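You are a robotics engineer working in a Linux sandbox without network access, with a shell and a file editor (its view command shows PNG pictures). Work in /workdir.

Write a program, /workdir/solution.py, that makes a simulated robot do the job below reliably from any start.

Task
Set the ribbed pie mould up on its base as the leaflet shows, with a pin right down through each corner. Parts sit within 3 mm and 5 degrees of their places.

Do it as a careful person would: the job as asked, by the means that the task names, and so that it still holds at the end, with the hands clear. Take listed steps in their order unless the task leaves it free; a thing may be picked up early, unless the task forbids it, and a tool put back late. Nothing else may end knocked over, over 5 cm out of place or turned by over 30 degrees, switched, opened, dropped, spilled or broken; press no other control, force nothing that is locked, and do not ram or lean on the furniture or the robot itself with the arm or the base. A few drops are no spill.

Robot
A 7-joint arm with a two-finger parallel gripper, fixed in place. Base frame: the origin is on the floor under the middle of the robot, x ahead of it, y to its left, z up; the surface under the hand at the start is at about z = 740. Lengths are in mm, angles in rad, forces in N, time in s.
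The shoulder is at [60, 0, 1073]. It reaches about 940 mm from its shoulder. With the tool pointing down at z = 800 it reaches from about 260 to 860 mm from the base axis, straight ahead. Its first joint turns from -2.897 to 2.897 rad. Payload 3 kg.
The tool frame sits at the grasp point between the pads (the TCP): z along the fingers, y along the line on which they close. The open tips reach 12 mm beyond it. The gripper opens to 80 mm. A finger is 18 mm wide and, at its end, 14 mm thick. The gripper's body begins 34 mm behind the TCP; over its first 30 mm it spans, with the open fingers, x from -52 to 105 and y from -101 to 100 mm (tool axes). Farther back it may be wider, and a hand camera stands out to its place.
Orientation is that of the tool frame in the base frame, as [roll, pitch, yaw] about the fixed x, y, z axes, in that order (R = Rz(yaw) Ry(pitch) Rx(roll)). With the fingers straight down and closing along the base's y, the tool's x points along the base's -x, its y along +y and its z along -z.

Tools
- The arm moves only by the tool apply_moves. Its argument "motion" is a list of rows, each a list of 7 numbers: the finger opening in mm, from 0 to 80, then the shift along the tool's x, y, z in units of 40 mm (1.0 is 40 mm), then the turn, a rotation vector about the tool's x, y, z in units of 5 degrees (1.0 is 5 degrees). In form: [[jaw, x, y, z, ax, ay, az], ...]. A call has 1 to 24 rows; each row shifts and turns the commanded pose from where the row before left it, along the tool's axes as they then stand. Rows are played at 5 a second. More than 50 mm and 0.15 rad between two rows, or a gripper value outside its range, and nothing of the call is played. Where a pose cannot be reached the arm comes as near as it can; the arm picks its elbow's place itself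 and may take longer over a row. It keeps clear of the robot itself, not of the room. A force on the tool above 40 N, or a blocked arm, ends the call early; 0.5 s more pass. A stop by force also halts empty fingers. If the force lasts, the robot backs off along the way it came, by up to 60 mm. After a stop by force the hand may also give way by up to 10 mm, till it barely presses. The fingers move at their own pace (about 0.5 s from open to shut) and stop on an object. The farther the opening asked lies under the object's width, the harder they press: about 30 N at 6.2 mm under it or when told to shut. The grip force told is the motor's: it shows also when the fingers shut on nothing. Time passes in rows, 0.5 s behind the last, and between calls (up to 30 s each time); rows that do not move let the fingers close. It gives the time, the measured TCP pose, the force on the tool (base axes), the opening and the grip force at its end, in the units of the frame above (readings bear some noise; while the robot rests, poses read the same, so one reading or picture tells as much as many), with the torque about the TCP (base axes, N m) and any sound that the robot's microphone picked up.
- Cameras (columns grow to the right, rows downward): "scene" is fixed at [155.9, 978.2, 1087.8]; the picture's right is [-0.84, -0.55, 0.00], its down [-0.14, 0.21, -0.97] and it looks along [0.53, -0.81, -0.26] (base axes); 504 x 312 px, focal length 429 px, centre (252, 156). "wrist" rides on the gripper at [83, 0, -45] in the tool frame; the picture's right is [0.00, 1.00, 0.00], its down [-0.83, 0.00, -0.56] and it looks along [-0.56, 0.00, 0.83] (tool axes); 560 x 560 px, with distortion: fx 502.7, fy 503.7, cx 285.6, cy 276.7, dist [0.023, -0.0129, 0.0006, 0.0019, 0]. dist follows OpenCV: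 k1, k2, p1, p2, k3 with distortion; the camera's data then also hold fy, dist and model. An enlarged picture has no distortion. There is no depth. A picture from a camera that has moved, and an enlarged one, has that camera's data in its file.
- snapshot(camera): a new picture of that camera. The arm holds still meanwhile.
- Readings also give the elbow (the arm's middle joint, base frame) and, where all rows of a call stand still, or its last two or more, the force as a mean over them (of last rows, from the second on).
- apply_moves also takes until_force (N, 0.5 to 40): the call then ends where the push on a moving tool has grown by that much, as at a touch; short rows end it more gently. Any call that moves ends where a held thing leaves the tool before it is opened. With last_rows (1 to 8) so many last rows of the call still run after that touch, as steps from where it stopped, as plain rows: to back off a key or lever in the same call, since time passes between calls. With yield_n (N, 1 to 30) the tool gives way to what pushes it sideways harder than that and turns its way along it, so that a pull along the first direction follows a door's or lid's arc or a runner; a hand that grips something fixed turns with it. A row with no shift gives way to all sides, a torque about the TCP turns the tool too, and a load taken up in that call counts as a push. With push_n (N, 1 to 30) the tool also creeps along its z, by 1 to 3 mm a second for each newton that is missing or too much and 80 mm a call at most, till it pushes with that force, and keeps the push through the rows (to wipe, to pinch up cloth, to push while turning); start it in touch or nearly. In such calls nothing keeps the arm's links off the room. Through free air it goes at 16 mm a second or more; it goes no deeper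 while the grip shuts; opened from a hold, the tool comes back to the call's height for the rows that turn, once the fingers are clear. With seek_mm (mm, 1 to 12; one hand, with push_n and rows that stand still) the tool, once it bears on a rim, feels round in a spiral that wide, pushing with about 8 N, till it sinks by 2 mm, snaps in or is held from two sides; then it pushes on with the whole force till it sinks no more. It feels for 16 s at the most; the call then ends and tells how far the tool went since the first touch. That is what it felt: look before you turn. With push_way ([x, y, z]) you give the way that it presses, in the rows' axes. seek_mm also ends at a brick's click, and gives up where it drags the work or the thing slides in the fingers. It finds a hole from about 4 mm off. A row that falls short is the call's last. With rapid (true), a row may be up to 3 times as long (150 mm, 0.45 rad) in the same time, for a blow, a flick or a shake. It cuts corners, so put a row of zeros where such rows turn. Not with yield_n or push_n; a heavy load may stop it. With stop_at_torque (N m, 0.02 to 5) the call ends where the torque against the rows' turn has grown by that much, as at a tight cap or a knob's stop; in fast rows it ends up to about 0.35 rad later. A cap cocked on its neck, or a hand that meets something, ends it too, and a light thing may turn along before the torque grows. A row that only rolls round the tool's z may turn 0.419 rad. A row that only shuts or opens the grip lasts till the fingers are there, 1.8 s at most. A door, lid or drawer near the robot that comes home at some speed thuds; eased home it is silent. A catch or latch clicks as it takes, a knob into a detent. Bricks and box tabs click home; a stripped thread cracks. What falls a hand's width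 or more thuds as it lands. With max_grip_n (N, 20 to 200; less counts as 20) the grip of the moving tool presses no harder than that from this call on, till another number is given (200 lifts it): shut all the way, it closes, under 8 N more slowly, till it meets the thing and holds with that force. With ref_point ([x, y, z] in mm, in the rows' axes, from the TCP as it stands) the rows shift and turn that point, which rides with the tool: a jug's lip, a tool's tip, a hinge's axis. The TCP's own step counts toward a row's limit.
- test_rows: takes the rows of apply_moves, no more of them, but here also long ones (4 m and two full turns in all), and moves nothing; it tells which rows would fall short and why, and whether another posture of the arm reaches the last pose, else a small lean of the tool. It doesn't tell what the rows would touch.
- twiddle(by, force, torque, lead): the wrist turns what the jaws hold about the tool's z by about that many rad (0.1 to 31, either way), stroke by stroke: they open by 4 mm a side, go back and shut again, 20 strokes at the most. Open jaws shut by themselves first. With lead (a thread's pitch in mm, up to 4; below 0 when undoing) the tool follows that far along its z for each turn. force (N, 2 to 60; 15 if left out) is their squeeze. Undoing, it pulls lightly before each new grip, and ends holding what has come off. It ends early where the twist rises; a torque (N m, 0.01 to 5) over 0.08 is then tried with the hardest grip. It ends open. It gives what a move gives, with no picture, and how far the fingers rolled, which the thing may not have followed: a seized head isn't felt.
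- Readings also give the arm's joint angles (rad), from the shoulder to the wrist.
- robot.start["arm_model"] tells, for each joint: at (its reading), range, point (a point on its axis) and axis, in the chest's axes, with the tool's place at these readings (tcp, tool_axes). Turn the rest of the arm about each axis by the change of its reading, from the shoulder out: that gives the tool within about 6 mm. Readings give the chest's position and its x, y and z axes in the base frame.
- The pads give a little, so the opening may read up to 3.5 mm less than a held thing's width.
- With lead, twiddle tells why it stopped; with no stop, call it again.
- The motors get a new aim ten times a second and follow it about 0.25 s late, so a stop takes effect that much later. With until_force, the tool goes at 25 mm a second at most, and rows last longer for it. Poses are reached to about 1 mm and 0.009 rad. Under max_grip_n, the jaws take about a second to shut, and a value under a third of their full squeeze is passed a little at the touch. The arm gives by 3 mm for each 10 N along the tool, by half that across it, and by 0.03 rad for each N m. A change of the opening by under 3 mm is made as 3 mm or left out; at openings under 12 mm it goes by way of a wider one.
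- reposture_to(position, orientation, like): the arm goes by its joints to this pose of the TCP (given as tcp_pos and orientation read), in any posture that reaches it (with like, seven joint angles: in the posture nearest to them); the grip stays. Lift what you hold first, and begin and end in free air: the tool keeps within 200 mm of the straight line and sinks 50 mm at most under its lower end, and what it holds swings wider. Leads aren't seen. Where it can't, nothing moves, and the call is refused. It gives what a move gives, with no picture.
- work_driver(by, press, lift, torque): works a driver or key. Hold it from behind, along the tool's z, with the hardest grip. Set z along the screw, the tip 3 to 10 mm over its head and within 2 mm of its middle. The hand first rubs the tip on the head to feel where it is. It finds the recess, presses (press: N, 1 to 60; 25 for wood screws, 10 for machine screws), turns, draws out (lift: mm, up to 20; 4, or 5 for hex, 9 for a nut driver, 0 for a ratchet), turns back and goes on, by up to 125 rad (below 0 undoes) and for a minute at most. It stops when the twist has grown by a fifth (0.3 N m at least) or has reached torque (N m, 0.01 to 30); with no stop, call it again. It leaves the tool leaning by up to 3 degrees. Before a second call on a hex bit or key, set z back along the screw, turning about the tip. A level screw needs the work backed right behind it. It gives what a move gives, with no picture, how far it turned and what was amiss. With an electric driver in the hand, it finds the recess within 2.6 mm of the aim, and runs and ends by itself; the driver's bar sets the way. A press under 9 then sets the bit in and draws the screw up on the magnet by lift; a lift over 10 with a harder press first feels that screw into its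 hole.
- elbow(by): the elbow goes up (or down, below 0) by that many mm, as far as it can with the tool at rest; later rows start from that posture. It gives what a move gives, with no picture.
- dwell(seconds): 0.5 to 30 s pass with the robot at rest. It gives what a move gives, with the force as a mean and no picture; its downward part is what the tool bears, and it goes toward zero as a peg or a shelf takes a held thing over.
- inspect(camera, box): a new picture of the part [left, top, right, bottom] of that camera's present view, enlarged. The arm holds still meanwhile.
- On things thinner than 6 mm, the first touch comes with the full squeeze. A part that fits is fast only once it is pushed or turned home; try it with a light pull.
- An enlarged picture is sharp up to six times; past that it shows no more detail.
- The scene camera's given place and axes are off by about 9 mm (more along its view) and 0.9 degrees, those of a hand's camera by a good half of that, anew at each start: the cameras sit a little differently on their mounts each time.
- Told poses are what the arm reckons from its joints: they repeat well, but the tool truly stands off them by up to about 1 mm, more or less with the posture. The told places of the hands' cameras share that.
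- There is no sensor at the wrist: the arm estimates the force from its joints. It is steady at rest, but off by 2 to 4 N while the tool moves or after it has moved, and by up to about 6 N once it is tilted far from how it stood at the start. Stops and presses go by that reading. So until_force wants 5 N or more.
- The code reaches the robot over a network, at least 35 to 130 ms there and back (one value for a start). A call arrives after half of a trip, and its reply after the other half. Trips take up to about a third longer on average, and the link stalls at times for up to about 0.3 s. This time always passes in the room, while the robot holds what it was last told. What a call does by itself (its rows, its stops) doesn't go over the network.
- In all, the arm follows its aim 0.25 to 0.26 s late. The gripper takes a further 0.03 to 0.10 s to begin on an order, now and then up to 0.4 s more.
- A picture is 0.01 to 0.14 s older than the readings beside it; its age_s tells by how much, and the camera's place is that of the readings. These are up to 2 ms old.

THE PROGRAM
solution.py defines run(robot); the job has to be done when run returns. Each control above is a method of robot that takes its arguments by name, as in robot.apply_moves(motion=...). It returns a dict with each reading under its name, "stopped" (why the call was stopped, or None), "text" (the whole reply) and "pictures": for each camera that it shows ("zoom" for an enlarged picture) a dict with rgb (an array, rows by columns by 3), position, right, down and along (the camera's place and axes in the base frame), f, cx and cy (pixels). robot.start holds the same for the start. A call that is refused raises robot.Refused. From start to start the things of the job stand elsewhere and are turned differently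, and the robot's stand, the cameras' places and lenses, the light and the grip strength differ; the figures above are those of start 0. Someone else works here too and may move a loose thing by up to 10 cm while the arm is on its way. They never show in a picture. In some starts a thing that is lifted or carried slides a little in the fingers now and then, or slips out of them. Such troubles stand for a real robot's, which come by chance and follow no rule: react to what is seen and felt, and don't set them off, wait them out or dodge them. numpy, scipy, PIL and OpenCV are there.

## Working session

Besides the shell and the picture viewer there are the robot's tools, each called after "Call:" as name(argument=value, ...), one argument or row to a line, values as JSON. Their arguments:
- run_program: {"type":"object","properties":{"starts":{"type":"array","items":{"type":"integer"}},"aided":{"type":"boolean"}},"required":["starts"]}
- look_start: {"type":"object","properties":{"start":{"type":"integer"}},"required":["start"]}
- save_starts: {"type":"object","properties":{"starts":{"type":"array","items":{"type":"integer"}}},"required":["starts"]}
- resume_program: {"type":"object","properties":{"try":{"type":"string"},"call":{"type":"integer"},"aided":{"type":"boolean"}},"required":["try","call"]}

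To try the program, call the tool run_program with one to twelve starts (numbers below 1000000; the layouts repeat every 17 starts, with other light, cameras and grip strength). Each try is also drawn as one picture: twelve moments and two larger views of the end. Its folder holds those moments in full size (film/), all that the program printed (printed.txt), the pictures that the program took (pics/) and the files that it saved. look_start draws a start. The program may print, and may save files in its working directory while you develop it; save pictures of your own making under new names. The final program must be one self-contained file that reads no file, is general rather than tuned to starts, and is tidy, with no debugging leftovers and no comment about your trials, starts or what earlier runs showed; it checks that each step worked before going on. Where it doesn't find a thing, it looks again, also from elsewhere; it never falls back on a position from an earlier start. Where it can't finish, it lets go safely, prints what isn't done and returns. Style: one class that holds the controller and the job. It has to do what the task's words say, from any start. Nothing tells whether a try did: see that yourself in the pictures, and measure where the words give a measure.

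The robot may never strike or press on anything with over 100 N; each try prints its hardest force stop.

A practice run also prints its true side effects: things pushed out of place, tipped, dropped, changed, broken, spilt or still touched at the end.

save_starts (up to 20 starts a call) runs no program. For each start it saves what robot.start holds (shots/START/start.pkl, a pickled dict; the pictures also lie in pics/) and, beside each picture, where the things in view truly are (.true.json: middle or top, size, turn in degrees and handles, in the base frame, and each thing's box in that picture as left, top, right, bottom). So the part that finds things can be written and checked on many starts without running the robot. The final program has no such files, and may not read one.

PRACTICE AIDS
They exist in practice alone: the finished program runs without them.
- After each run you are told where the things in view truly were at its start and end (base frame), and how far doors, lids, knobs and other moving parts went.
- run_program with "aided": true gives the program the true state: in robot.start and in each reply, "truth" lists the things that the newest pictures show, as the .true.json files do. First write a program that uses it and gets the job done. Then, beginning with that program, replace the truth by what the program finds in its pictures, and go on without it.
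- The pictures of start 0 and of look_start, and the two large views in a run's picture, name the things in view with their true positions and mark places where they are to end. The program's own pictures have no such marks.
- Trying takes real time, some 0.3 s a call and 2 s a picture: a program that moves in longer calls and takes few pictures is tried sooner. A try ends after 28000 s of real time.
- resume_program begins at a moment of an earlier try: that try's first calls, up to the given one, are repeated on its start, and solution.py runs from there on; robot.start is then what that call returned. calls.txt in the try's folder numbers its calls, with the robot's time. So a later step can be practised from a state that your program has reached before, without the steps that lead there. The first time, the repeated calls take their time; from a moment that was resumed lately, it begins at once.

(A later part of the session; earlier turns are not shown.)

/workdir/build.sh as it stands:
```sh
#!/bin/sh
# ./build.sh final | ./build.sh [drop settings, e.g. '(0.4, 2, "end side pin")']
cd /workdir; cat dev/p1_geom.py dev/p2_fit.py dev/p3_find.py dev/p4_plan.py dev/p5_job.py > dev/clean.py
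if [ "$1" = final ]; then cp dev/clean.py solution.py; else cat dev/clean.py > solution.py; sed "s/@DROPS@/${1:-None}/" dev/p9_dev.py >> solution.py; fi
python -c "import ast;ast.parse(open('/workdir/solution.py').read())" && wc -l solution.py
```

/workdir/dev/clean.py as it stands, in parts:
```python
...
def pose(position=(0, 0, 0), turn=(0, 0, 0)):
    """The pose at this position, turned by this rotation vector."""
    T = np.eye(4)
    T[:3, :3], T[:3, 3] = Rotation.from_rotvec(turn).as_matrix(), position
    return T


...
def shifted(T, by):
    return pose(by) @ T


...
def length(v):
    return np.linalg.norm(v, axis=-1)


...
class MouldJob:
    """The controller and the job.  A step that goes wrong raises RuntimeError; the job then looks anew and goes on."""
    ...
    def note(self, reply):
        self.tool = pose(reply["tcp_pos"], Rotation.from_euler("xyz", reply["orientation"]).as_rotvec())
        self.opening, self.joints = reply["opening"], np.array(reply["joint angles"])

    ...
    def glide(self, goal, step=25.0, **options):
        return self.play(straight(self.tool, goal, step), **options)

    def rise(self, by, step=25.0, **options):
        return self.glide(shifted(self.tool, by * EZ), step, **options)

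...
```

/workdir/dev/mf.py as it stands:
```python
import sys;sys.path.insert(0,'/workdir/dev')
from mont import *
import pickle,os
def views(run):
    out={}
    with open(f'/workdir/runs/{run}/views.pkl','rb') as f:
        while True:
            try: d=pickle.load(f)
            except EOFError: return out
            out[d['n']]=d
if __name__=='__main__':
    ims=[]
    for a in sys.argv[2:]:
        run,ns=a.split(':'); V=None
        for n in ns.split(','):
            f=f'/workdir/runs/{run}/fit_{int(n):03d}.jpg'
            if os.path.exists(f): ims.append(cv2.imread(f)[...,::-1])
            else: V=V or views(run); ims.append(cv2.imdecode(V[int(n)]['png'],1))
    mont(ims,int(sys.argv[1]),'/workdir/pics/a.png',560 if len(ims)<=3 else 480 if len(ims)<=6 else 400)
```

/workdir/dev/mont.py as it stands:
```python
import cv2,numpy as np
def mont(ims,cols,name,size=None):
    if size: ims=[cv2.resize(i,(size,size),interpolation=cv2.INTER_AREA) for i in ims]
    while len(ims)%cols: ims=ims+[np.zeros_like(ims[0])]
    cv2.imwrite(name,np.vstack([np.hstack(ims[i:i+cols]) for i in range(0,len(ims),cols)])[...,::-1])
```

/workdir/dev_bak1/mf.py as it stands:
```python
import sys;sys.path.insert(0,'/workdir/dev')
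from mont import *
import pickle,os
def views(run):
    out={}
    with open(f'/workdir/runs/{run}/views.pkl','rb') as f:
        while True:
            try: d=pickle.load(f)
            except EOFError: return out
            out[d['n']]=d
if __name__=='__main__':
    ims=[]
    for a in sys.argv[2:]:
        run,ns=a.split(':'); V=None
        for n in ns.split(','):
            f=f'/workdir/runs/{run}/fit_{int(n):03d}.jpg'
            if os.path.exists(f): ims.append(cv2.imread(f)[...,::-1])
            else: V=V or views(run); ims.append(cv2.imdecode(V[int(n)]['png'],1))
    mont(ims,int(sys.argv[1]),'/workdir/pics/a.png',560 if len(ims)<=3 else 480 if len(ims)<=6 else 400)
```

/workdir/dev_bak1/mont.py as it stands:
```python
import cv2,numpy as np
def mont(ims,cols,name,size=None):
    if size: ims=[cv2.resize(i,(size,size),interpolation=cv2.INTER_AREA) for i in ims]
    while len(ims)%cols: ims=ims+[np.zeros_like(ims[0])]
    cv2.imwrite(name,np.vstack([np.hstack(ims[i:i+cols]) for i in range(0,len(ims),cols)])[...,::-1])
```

```bash
cd /workdir; grep -n -B24 -A62 -m1 "height 53.7" runs/020_start3/trace.txt | cut -c1-185 | grep -v "settle<settle"; grep -n -B18 -A5 -m1 "height 56.1" runs/020_start10/trace.txt | cut -c1-185 | grep -v "settle<settle"
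```

```text
478-  #239 t386.1 glide<take rows 3 [715.3, -63.5, 826.1] F [-0.5, 0.5, -0.4] op 24.6 q [-0.2, 0.7, 0.1, 1.8, -0.2, 0.7, -2.0]  
479-  look v68 #240
480-   fit remeasure v68 box_outline sup 0.93 n 61 d [0.16, 0.21, -0.03] [0.0, 0.0, -0.02] doubt [0.16, 0.11, 0.22]
481-   settled [[0.18, 0.33, 0.47]]
482-  #241 t387.5 jaws<take rows 3 [715.7, -63.9, 826.2] F [-1.3, 1.3, 0.0] op 4.3 q [-0.2, 0.7, 0.1, 1.8, -0.2, 0.7, -2.0]  
483-  #242 t388.9 glide<take rows 4 [715.1, -63.2, 860.6] F [0.2, 0.4, -1.4] op 4.3 q [-0.2, 0.6, 0.2, 1.8, -0.2, 0.8, -2.0]  
484-  #243 t390.0 glide<take rows 3 [714.0, -61.0, 931.0] F [0.2, 2.1, -1.2] op 4.3 q [-0.2, 0.5, 0.2, 1.8, -0.1, 0.9, -2.0]  
485-> put_pin
486-> hover 
487-  #244 t394.8 travel<reach rows 21 [491.5, 284.0, 924.2] F [0.4, 0.1, 1.0] op 4.3 q [0.4, 0.1, 0.2, 2.3, -0.0, 0.7, 1.1]  
488-  look v69 #245
489-   inhand truth-est [1.5, -0.9, 0.6] tilt 0 yaw 0.0
490-   fit measure_held v69 pin_outline sup 0.88 n 81 d [0.16, -0.28, -2.72] [0.19, -1.32, -0.0] doubt [0.48, 0.22, 0.67]
491-   fit track_base v69 mould_outline sup 0.67 n 530 d [1.35, -0.55, 0.84] [0.0, 0.0, 0.13] doubt [0.07, 0.04, 0.1]
492-  #246 t396.5 glide<put_pin rows 2 [489.9, 284.6, 900.6] F [1.7, 0.6, 0.7] op 4.3 q [0.4, 0.2, 0.2, 2.3, -0.0, 0.6, 1.0]  
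493-  look v70 #247
494-   inhand truth-est [0.2, -0.7, 2.7] tilt 1 yaw -0.5
495-   fit measure_held v70 pin_outline sup 0.78 n 107 d [0.33, 0.05, -5.58] [0.06, -2.39, -0.0] doubt [0.47, 0.14, 0.66]
496-   fit track_base v70 mould_outline sup 0.65 n 439 d [0.06, 0.61, -0.8] [0.0, 0.0, -0.0] doubt [0.07, 0.05, 0.1]
497-   fit put_pin v70 mouth_outline sup 0.82 n 86 d [-1.0, 0.11, 0.05] [0.0, 0.0, -0.0] doubt [0.19, 0.06, 0.29]
499-   settled [[0.2, -0.23, 0.21]]
500-   height 67.01 xy [0.0, -0.22]
501-  #249 t400.0 glide<rise rows 21 [491.4, 284.6, 884.9] F [-0.1, 0.6, 0.6] op 4.3 q [0.4, 0.2, 0.2, 2.3, -0.0, 0.6, 1.0] STOP stopped in row 8: the force on the tool changed by as mu
502:   height 53.71 xy [-0.0, -0.44]
503-   height 53.71 xy [-0.0, -0.44]
504-  #250 t401.1 glide<rise rows 3 [491.3, 284.2, 901.1] F [0.9, 0.3, -2.1] op 4.3 q [0.3, 0.2, 0.2, 2.3, 0.0, 0.7, 1.0]  
505-  #251 t401.9 glide<put_pin rows 1 [491.2, 283.9, 905.8] F [1.6, 1.1, -1.6] op 4.3 q [0.3, 0.2, 0.2, 2.3, 0.0, 0.7, 1.0]  
506-  look v71 #252
507-   inhand truth-est [-0.9, -0.9, 8.1] tilt 4 yaw -0.1
508-   fit measure_held v71 pin_outline sup 0.87 n 88 d [0.02, -0.07, -0.03] [0.15, -0.01, 0.0] doubt [0.47, 0.21, 0.66]
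509-   fit track_base v71 mould_outline sup 0.65 n 409 d [0.37, 0.03, 0.15] [0.0, 0.0, -0.02] doubt [0.07, 0.06, 0.13]
510-   fit put_pin v71 mouth_outline sup 0.82 n 85 d [-0.04, -0.03, 0.02] [0.0, 0.0, 0.0] doubt [0.17, 0.06, 0.29]
514-   settled [[0.1, -0.21, -0.27]]
515-   height 66.53 xy [-0.04, 0.01]
516-  #256 t407.6 glide<rise rows 21 [491.4, 284.9, 884.9] F [-0.2, 1.2, 1.2] op 4.3 q [0.4, 0.2, 0.2, 2.3, 0.0, 0.6, 1.0] STOP stopped in row 8: the force on the tool changed by as muc
517-   height 53.53 xy [-0.19, -0.61]
518-   height 53.53 xy [-0.19, -0.61]
519-  #257 t408.8 glide<rise rows 3 [490.5, 283.8, 901.5] F [-0.3, 0.9, -3.5] op 4.3 q [0.3, 0.2, 0.2, 2.3, 0.0, 0.7, 1.0]  
520-  #258 t409.5 glide<put_pin rows 1 [490.9, 284.7, 905.8] F [-0.1, 1.3, -2.7] op 4.3 q [0.3, 0.2, 0.2, 2.3, 0.0, 0.7, 1.0]  
521-  look v72 #259
522-   inhand truth-est [-1.3, -0.4, 9.3] tilt 4 yaw 0.3
523-   fit measure_held v72 pin_outline sup 0.84 n 89 d [-0.04, 0.01, -0.03] [-0.07, 0.2, 0.0] doubt [0.47, 0.2, 0.66]
524-   fit track_base v72 mould_outline sup 0.64 n 408 d [-0.21, -0.12, -0.06] [0.0, 0.0, 0.01] doubt [0.07, 0.06, 0.13]
525-   fit put_pin v72 mouth_outline sup 0.81 n 83 d [-0.03, 0.01, 0.02] [0.0, 0.0, 0.0] doubt [0.18, 0.06, 0.29]
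530-   settled [[-0.16, 0.29, 0.37]]
531-   height 67.16 xy [-0.24, 0.19]
532-  #264 t416.4 glide<rise rows 21 [491.7, 284.9, 884.8] F [0.6, 0.3, 2.4] op 4.3 q [0.3, 0.2, 0.2, 2.3, 0.0, 0.6, 1.0] STOP stopped in row 7: the force on the tool changed by as much
533-   height 53.46 xy [-0.13, -0.76]
534-   height 53.46 xy [-0.13, -0.76]
535-  #265 t417.6 glide<rise rows 3 [491.2, 283.9, 900.5] F [0.1, 0.9, -0.4] op 4.3 q [0.3, 0.2, 0.2, 2.3, 0.0, 0.7, 1.0]  
536-  #266 t418.4 glide<put_pin rows 1 [491.4, 284.7, 906.8] F [0.0, -0.1, 0.7] op 4.3 q [0.4, 0.2, 0.2, 2.3, 0.0, 0.7, 1.0]  
537-  look v73 #267
538-   inhand truth-est [-1.3, -0.5, 8.3] tilt 4 yaw 0.4
539-   fit measure_held v73 pin_outline sup 0.84 n 88 d [-0.02, -0.01, 0.01] [-0.0, 0.12, -0.0] doubt [0.47, 0.2, 0.66]
540-   fit track_base v73 mould_outline sup 0.65 n 426 d [0.15, -0.02, -0.05] [0.0, 0.0, 0.01] doubt [0.07, 0.06, 0.12]
541-   fit put_pin v73 mouth_outline sup 0.84 n 91 d [0.04, -0.0, 0.02] [0.0, 0.0, 0.0] doubt [0.17, 0.06, 0.29]
543-   settled [[-0.13, -0.21, 0.22]]
544-   height 67.02 xy [0.05, 0.01]
545-  #269 t421.8 glide<rise rows 21 [491.3, 284.4, 885.0] F [0.0, 0.9, 2.2] op 4.3 q [0.4, 0.2, 0.2, 2.3, -0.0, 0.6, 1.0] STOP stopped in row 8: the force on the tool changed by as muc
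546-   height 53.72 xy [-0.26, -0.02]
547-   height 53.72 xy [-0.26, -0.02]
548-  #270 t423.0 glide<rise rows 3 [490.9, 284.2, 901.4] F [-0.9, 0.5, -0.4] op 4.3 q [0.4, 0.2, 0.2, 2.3, 0.0, 0.7, 1.0]  
549-  #271 t423.8 glide<put_pin rows 1 [491.1, 284.3, 905.8] F [-0.2, 1.0, -0.2] op 4.3 q [0.3, 0.2, 0.2, 2.3, 0.0, 0.7, 1.0]  
550-  look v74 #272
551-   inhand truth-est [-1.3, -0.3, 9.0] tilt 4 yaw -0.0
552-   fit measure_held v74 pin_outline sup 0.87 n 100 d [0.27, 0.11, -5.72] [-0.08, -1.87, 0.0] doubt [0.47, 0.14, 0.65]
553-   fit track_base v74 mould_outline sup 0.62 n 412 d [-0.27, -0.08, 0.4] [0.0, 0.0, -0.03] doubt [0.07, 0.06, 0.13]
554-   fit put_pin v74 mouth_outline sup 0.84 n 82 d [0.03, -0.02, 0.02] [0.0, 0.0, 0.0] doubt [0.18, 0.06, 0.29]
559-   settled [[0.19, 0.22, -0.19]]
560-   height 66.61 xy [-0.24, -0.22]
561-  #277 t433.3 glide<rise rows 21 [491.4, 285.0, 842.7] F [-2.6, 3.7, 1.3] op 4.3 q [0.4, 0.3, 0.2, 2.3, 0.0, 0.6, 1.0]  
562-   height 5.31 xy [0.49, -0.64]
563-  #278 t436.1 glide<rise rows 11 [491.1, 285.2, 833.9] F [-5.2, 5.3, 3.6] op 4.3 q [0.4, 0.4, 0.2, 2.3, 0.0, 0.6, 1.0]  
564-   height -3.49 xy [0.87, -0.73]
```

```bash
cd /workdir; grep -n -B6 -m1 "height 4.6" runs/020_start3/trace.txt | cut -c1-150; sed -n '95,100p' runs/020_start1/calls.txt | cut -c1-200
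cat > dev/x4.py <<'EOF'

def run(robot):
    robot.start = dict(robot.start, pictures=robot.snapshot(camera="wrist")["pictures"]); J = MouldJob(robot); J.jaw = 0.0
    def say(tag):
        t = robot.snapshot(camera='scene')['truth']
        print(tag, np.round(J.tool[:3, 3], 1), [(x['name'][6:], x['centre'], x['tilt']) for x in t if length(np.array(x['centre'][:2]) - J.tool[:2, 3]) < 125])
    home = J.tool.copy()
    for off in OFFS:
        J.glide(home @ pose((*off, 0)), 3)
        if SLIDE is not None: J.glide(shifted(J.tool, SLIDE), 2, until_force=8)
        J.rise(-16, 1, until_force=6); z = J.tool[2, 3]
        r = robot.apply_moves(motion=[[0.0] + [0] * 6] * 3, push_n=8, seek_mm=SEEK); J.note(r)
        print(off, 'touch', round(z, 1), r['stopped'], '|', r['text'].splitlines()[0][:300], r['time_s']); say('  ')
        J.rise(home[2, 3] - J.tool[2, 3], 3)
EOF
./build.sh final; cat dev/clean.py dev/x4.py > solution.py; echo "OFFS=[(0,0),(1.5,0),(-1.5,0),(0,2),(1.5,-1.5)]; SLIDE=None; SEEK=3" >> solution.py
```

```text
95 132.8 s snapshot
96 134.2 s apply_moves
97 135.4 s apply_moves
98 136.6 s apply_moves
99 138.4 s apply_moves
100 139.2 s apply_moves
1622 solution.py
```

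Call:
resume_program(
  try="020_start1",
  call=91,
  aided=true,
)

```text
start 1: the program ran to its end; ended at 211 s after 26 calls; force stops 0; side effects: pm end0 is still touched; picture: runs/021_start1/film.png
truly, at the start (base frame, mm): mould base middle [619.0, 313.0, 744.0], turned -155.0 degrees; mould end middle [695.0, 57.0, 771.0], turned -92.0 degrees; mould side middle [533.0, 570.0, 771.0], turned -88.0 degrees; mould end middle [556.0, 115.0, 771.0], turned -51.0 degrees; mould side middle [677.0, 538.0, 771.0], turned -85.0 degrees; brass ring pin middle [810.0, 168.0, 790.0], turned -77.0 degrees; brass ring pin middle [821.0, 124.0, 790.0], turned -77.0 degrees; brass ring pin middle [830.0, 80.0, 790.0], turned -77.0 degrees; brass ring pin middle [841.0, 36.0, 790.0], turned -77.0 degrees
truly, at the end (base frame, mm): mould base middle [619.0, 312.0, 744.0], turned -156.0 degrees; mould end middle [705.0, 346.0, 779.0], turned -66.0 degrees; mould side middle [533.0, 570.0, 771.0], turned -88.0 degrees; mould end middle [537.0, 275.0, 774.0], turned -66.0 degrees; mould side middle [677.0, 538.0, 771.0], turned -85.0 degrees; brass ring pin middle [810.0, 168.0, 790.0], turned -77.0 degrees; brass ring pin middle [821.0, 124.0, 790.0], turned -77.0 degrees; brass ring pin middle [830.0, 80.0, 790.0], turned -77.0 degrees; brass ring pin middle [841.0, 36.0, 790.0], turned -77.0 degrees; pin holder middle [825.0, 101.0, 758.0], turned -77.0 degrees; leaflet middle [1056.0, 293.0, 873.0], turned -89.0 degrees
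(0, 0) touch 797.7 stopped in row 3: it sank and bears again, or is held from two sides; the commanded pose is now the measured one | time_s: 135.9 135.9
   [700.  349.6 792.6] [('base', [619.0, 313.0, 744.0], 0), ('end', [699.0, 352.0, 774.0], 1)]
(1.5, 0) touch 797.5 stopped in row 3: it sank and bears again, or is held from two sides; the commanded pose is now the measured one | time_s: 153.2 153.2
   [700.8 348.8 792.2] [('base', [619.0, 313.0, 744.0], 0), ('end', [700.0, 351.0, 774.0], 0)]
(-1.5, 0) touch 796.8 stopped in row 3: it sank and bears again, or is held from two sides; the commanded pose is now the measured one | time_s: 165.9 165.9
   [699.6 350.5 792.2] [('base', [619.0, 313.0, 744.0], 0), ('end', [699.0, 352.0, 774.0], 1)]
(0, 2) touch 792.3 None | time_s: 188.1 188.1
   [701.6 348.7 791.7] [('base', [619.0, 313.0, 744.0], 0), ('end', [700.0, 350.0, 774.0], 1)]
(1.5, -1.5) touch 796.6 None | time_s: 210.1 210.1
   [706.4 344.5 796.2] [('base', [619.0, 312.0, 744.0], 0), ('end', [706.0, 346.0, 779.0], 1)]
```

```bash
cd /workdir; grep -n -B8 -m1 -E "height 4.[56]" runs/020_start3/trace.txt | cut -c1-150
```

```text
348-  #182 t286.0 settle<settle rows 3 [563.2, 155.4, 802.5] F [1.2, 0.1, -1.8] op 3.5 q [0.0, 0.4, 0.3, 2.3, -0.3, 0.4, -2.2]  
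349-  #183 t287.1 settle<settle rows 3 [562.5, 156.2, 802.5] F [0.2, 0.3, -1.3] op 3.5 q [0.0, 0.4, 0.3, 2.3, -0.3, 0.4, -2.2]  
350-  #184 t288.3 settle<settle rows 3 [563.0, 155.7, 802.1] F [0.9, 0.6, -1.6] op 3.5 q [0.0, 0.4, 0.2, 2.3, -0.2, 0.4, -2.2]  
351-  #185 t289.4 settle<settle rows 3 [562.8, 156.2, 802.5] F [0.2, 0.3, -1.6] op 3.5 q [0.0, 0.4, 0.2, 2.3, -0.2, 0.4, -2.2]  
352-   settled [[-0.65, -0.08, -0.21], [-0.3, 0.65, 1.11]]
353-  #186 t291.4 glide<put_wall rows 7 [568.9, 169.3, 802.0] F [0.2, -0.2, -2.0] op 3.5 q [0.0, 0.5, 0.2, 2.3, -0.3, 0.4, -2.2]  
354-   height 7.62 xy [0.09, -0.5]
355-  #187 t293.3 glide<rise rows 13 [569.2, 169.3, 798.8] F [0.3, 0.4, -1.5] op 3.5 q [0.0, 0.5, 0.2, 2.2, -0.3, 0.4, -2.2] STOP stopped in row 7: th
356:   height 4.57 xy [0.07, -0.73]
```

```bash
cd /workdir; cat dev/clean.py dev/x4.py > solution.py; echo "OFFS=[(0,0),(0,1.5),(0,-1.5),(0,2.5),(0,-2.5)]; SLIDE=None; SEEK=2" >> solution.py
```

```text
(no output)
```

Call:
resume_program(
  try="020_start3",
  call=186,
  aided=true,
)

```text
start 3: the program ran to its end; ended at 348 s after 26 calls; force stops 0; side effects: pm side0 is still touched; picture: runs/022_start3/film.png
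truly, at the start (base frame, mm): mould base middle [556.0, 213.0, 744.0], turned 155.0 degrees; mould end middle [524.0, 46.0, 771.0], turned -84.0 degrees; mould side middle [616.0, 490.0, 771.0], turned -96.0 degrees; mould end middle [471.0, -18.0, 771.0], turned -73.0 degrees; mould side middle [766.0, 329.0, 771.0], turned -70.0 degrees; brass ring pin middle [676.0, 16.0, 790.0], turned -64.0 degrees; brass ring pin middle [696.0, -25.0, 790.0], turned -64.0 degrees; brass ring pin middle [715.0, -66.0, 790.0], turned -64.0 degrees; brass ring pin middle [735.0, -106.0, 790.0], turned -64.0 degrees
truly, at the end (base frame, mm): mould base middle [557.0, 213.0, 744.0], turned 155.0 degrees; mould end middle [638.0, 175.0, 774.0], turned 64.0 degrees; mould side middle [540.0, 181.0, 783.0], turned -25.0 degrees; mould end middle [475.0, 251.0, 774.0], turned -117.0 degrees; mould side middle [573.0, 245.0, 774.0], turned -25.0 degrees; brass ring pin middle [676.0, 16.0, 790.0], turned -64.0 degrees; brass ring pin middle [696.0, -25.0, 790.0], turned -64.0 degrees; brass ring pin middle [715.0, -66.0, 790.0], turned -64.0 degrees; brass ring pin middle [735.0, -106.0, 790.0], turned -64.0 degrees; pin holder middle [705.0, -46.0, 758.0], turned -64.0 degrees; leaflet middle [984.0, 259.0, 873.0], turned -98.0 degrees
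(0, 0) touch 798.8 stopped in row 3: it sank and bears again, or is held from two sides; the commanded pose is now the measured one | time_s: 298.2 298.2
   [567.4 168.7 793.9] [('base', [556.0, 213.0, 744.0], 0), ('end', [639.0, 175.0, 774.0], 0), ('side', [540.0, 181.0, 774.0], 0), ('end', [475.0, 251.0, 774.0], 0), ('side', [573.0, 245.0, 774.0], 0)]
(0, 1.5) touch 794.0 None | time_s: 320.4 320.4
   [568.  168.7 792.9] [('base', [557.0, 213.0, 744.0], 0), ('end', [639.0, 175.0, 774.0], 0), ('side', [540.0, 181.0, 774.0], 0), ('end', [475.0, 251.0, 774.0], 0), ('side', [573.0, 245.0, 774.0], 0)]
(0, -1.5) touch 798.0 stopped in row 3: it sank and bears again, or is held from two sides; the commanded pose is now the measured one | time_s: 330.7 330.7
   [568.8 167.2 792.8] [('base', [557.0, 213.0, 744.0], 0), ('end', [639.0, 175.0, 774.0], 0), ('side', [541.0, 180.0, 774.0], 1), ('side', [573.0, 245.0, 774.0], 0)]
(0, 2.5) touch 797.7 stopped in row 3: it sank and bears again, or is held from two sides; the commanded pose is now the measured one | time_s: 337.8 337.8
   [568.9 167.  792.6] [('base', [557.0, 213.0, 744.0], 0), ('end', [639.0, 175.0, 774.0], 0), ('side', [541.0, 179.0, 774.0], 0), ('side', [573.0, 245.0, 774.0], 0)]
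(0, -2.5) touch 797.9 stopped in row 3: it sank and bears again, or is held from two sides; the commanded pose is now the measured one | time_s: 347.0 347.0
   [567.7 169.1 792.8] [('base', [557.0, 213.0, 744.0], 0), ('end', [638.0, 175.0, 774.0], 0), ('side', [540.0, 181.0, 774.0], 0), ('end', [475.0, 251.0, 774.0], 0), ('side', [573.0, 245.0, 774.0], 0)]
```

```bash
cd /workdir; cat dev/clean.py dev/x4.py | sed 's/J.rise(-16, 1/J.rise(-20, 1/' > solution.py; echo "OFFS=[(0,0),(0,3),(-2,0),(2,0),(3,-4)]; SLIDE=None; SEEK=5" >> solution.py
```

```text
(no output)
```

Call:
resume_program(
  try="020_start3",
  call=248,
  aided=true,
)

```text
start 3: the program ran to its end; ended at 540 s after 30 calls; force stops 0; side effects: pm pin2 is still touched; picture: runs/023_start3/film.png
truly, at the start (base frame, mm): mould base middle [556.0, 213.0, 744.0], turned 155.0 degrees; mould end middle [524.0, 46.0, 771.0], turned -84.0 degrees; mould side middle [616.0, 490.0, 771.0], turned -96.0 degrees; mould end middle [471.0, -18.0, 771.0], turned -73.0 degrees; mould side middle [766.0, 329.0, 771.0], turned -70.0 degrees; brass ring pin middle [676.0, 16.0, 790.0], turned -64.0 degrees; brass ring pin middle [696.0, -25.0, 790.0], turned -64.0 degrees; brass ring pin middle [715.0, -66.0, 790.0], turned -64.0 degrees; brass ring pin middle [735.0, -106.0, 790.0], turned -64.0 degrees
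truly, at the end (base frame, mm): mould base middle [557.0, 213.0, 744.0], turned 155.0 degrees; mould end middle [638.0, 174.0, 774.0], turned 65.0 degrees; mould side middle [541.0, 180.0, 774.0], turned -25.0 degrees; mould end middle [475.0, 250.0, 774.0], turned -114.0 degrees; mould side middle [570.0, 246.0, 774.0], turned -25.0 degrees; brass ring pin middle [677.0, 17.0, 790.0], turned -64.0 degrees; brass ring pin middle [696.0, -24.0, 790.0], turned -64.0 degrees; brass ring pin middle [465.0, 287.0, 863.0], turned 155.0 degrees; brass ring pin middle [460.0, 218.0, 787.0], turned -154.0 degrees; pin holder middle [705.0, -46.0, 758.0], turned -64.0 degrees
(0, 0) touch 885.0 None | time_s: 419.8 419.8
   [487.6 281.2 883.2] [('base', [556.0, 213.0, 744.0], 0), ('side', [540.0, 180.0, 774.0], 0), ('end', [472.0, 252.0, 774.0], 4), ('side', [568.0, 247.0, 783.0], 5), ('ring pin', [483.0, 283.0, 848.0], 8), ('ring pin', [458.0, 219.0, 787.0], 1)]
(0, 3) touch 877.4 stopped in row 3: it sank and bears again, or is held from two sides; the commanded pose is now the measured one | time_s: 443.8 443.8
   [482.6 287.6 817.8] [('base', [556.0, 213.0, 744.0], 0), ('side', [540.0, 180.0, 774.0], 0), ('end', [474.0, 250.0, 774.0], 0), ('side', [573.0, 244.0, 774.0], 0), ('ring pin', [474.0, 291.0, 784.0], 15), ('ring pin', [459.0, 219.0, 787.0], 1)]
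(-2, 0) touch 877.7 stopped in row 3: it sank and bears again, or is held from two sides; the commanded pose is now the measured one | time_s: 467.1 467.1
   [483.7 287.4 817.8] [('base', [556.0, 212.0, 744.0], 0), ('side', [540.0, 180.0, 774.0], 0), ('end', [474.0, 250.0, 774.0], 0), ('side', [574.0, 245.0, 774.0], 0), ('ring pin', [474.0, 291.0, 785.0], 16), ('ring pin', [459.0, 219.0, 787.0], 1)]
(2, 0) touch 877.4 None | time_s: 500.6 500.6
   [488.9 282.3 818. ] [('base', [557.0, 213.0, 744.0], 0), ('side', [542.0, 180.0, 774.0], 0), ('end', [475.0, 251.0, 774.0], 0), ('side', [574.0, 245.0, 774.0], 0), ('ring pin', [477.0, 287.0, 786.0], 21), ('ring pin', [460.0, 218.0, 787.0], 1)]
(3, -4) touch 877.4 None | time_s: 533.4 533.4
   [479.4 281.1 818.2] [('base', [557.0, 213.0, 744.0], 0), ('side', [541.0, 180.0, 774.0], 0), ('end', [473.0, 251.0, 774.0], 4), ('side', [568.0, 247.0, 780.0], 4), ('ring pin', [468.0, 286.0, 786.0], 20), ('ring pin', [459.0, 218.0, 787.0], 0)]
```

```bash
cd /workdir; grep -n -E "^> count_pins|^!|TRUTH" -A2 runs/020_start1/trace.txt | sed -n '/fingers met/,$p' | cut -c1-150 | head -24; grep -n "look v" runs/020_start1/trace.txt | awk -F: '$1>0' | tail -1; n=$(grep -A3 "^> count_pins" runs/020_start1/trace.txt | grep -o "look v[0-9]*" | tail -1 | tr -dc 0-9); echo $n; python dev/mf.py 3 020_start1:$n 020_start6:$(grep -A3 "^> count_pins" runs/020_start6/trace.txt | grep -o "look v[0-9]*" | tail -1 | tr -dc 0-9); grep -n -E "^> (stand_up|swing|drag|put_wall|regroup)|^!|TRUTH|fallen \[" runs/020_start10/trace.txt | head -30 | cut -c1-220
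```

```text
980:! take: the fingers met something on their way to the pin
981:! pick: the fingers met something on their way to the pin
982-> regroup
983-  #480 t775.5 jaws<regroup rows 3 [822.9, 129.4, 854.2] F [-1.0, -0.9, 0.6] op 36.5 q [0.0, 1.0, 0.2, 1.1, -0.3, 1.1, -1.5]  
--
1022:> count_pins
1023-  #494 t804.9 travel<look_from rows 9 [740.6, 74.8, 999.4] F [-0.9, -0.3, 1.1] op 80.0 q [0.0, 0.5, 0.1, 1.6, -0.1, 1.1, -0.1]  
1024-  look v164 #495
--
1299:! count_pins: the pin holder was not found
1300:! seek: the pin holder was not found
1301-> regroup
1302-> check
--
1339:> count_pins
1340-  #657 t1116.5 travel<look_from rows 9 [740.5, 75.3, 1000.5] F [0.2, 0.4, -0.4] op 80.0 q [0.1, 0.5, 0.0, 1.6, -0.0, 1.1, -0.1]  
1341-  look v232 #658
--
1623:! count_pins: the pin holder was not found
1624:! seek: the pin holder was not found
1625-> regroup
1626-> check
--
1663:> count_pins
2939:  look v566 #1475
504
52:  loose [('pin', [666.0, -137.0, 822.0]), ('pin', [671.0, -92.0, 822.0]), ('pin', [675.0, -48.0, 822.0]), ('pin', [680.0, -3.0, 822.0]), ('end', [546.0, 123.0, 770.0]), ('end', [501.0, 3.0, 770.0]), ('side', [564.0, 4
53:  loose [('pin', [666.0, -137.0, 822.0]), ('pin', [671.0, -92.0, 822.0]), ('pin', [675.0, -48.0, 822.0]), ('pin', [680.0, -3.0, 822.0]), ('end', [546.0, 123.0, 770.0]), ('end', [501.0, 3.0, 770.0]), ('side', [564.0, 4
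77:> put_wall
85:  TRUTH mould end [609.0, 171.0, 784.0] -86.0 0
104:  TRUTH mould end [608.0, 170.0, 774.0] -86.0 0
131:> put_wall
139:! put_wall: the end slipped out of the fingers
140:> regroup
145:  TRUTH mould end [788.0, 184.0, 774.0] -86.0 0
150:  loose [('pin', [666.0, -137.0, 822.0]), ('pin', [671.0, -92.0, 822.0]), ('pin', [675.0, -48.0, 822.0]), ('pin', [680.0, -3.0, 822.0]), ('side', [564.0, 406.0, 770.0]), ('side', [649.0, 442.0, 770.0])] fallen [] lea
155:  loose [('pin', [666.0, -137.0, 822.0]), ('pin', [671.0, -92.0, 822.0]), ('pin', [675.0, -48.0, 822.0]), ('pin', [680.0, -3.0, 822.0]), ('end', [787.0, 183.0, 775.0]), ('side', [564.0, 406.0, 770.0]), ('side', [649.
180:> put_wall
188:  TRUTH mould end [789.0, 184.0, 783.0] -86.0 0
238:> put_wall
270:! hover: the base can't be made out
271:! put_wall: the base can't be made out
272:> regroup
287:  TRUTH mould side [546.0, 124.0, 771.0] -93.0 0
294:  loose [('pin', [666.0, -137.0, 822.0]), ('pin', [671.0, -92.0, 822.0]), ('pin', [675.0, -48.0, 822.0]), ('pin', [680.0, -3.0, 822.0]), ('side', [564.0, 406.0, 770.0]), ('side', [546.0, 123.0, 770.0])] fallen [] lea
318:> put_wall
326:  TRUTH mould side [703.0, 127.0, 787.0] -176.0 0
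349:  TRUTH mould side [702.0, 141.0, 774.0] -176.0 0
379:> put_wall
387:  TRUTH mould side [695.0, 227.0, 785.0] -176.0 0
410:  TRUTH mould side [696.0, 213.0, 774.0] -175.0 0
476:  TRUTH brass ring pin [613.0, 134.0, 787.0] -176.0 1
546:  TRUTH brass ring pin [791.0, 148.0, 787.0] -176.0 2
612:  TRUTH brass ring pin [606.0, 206.0, 787.0] -176.0 2
686:! put_pin: the pin did not go down through the corner
687:> regroup
```

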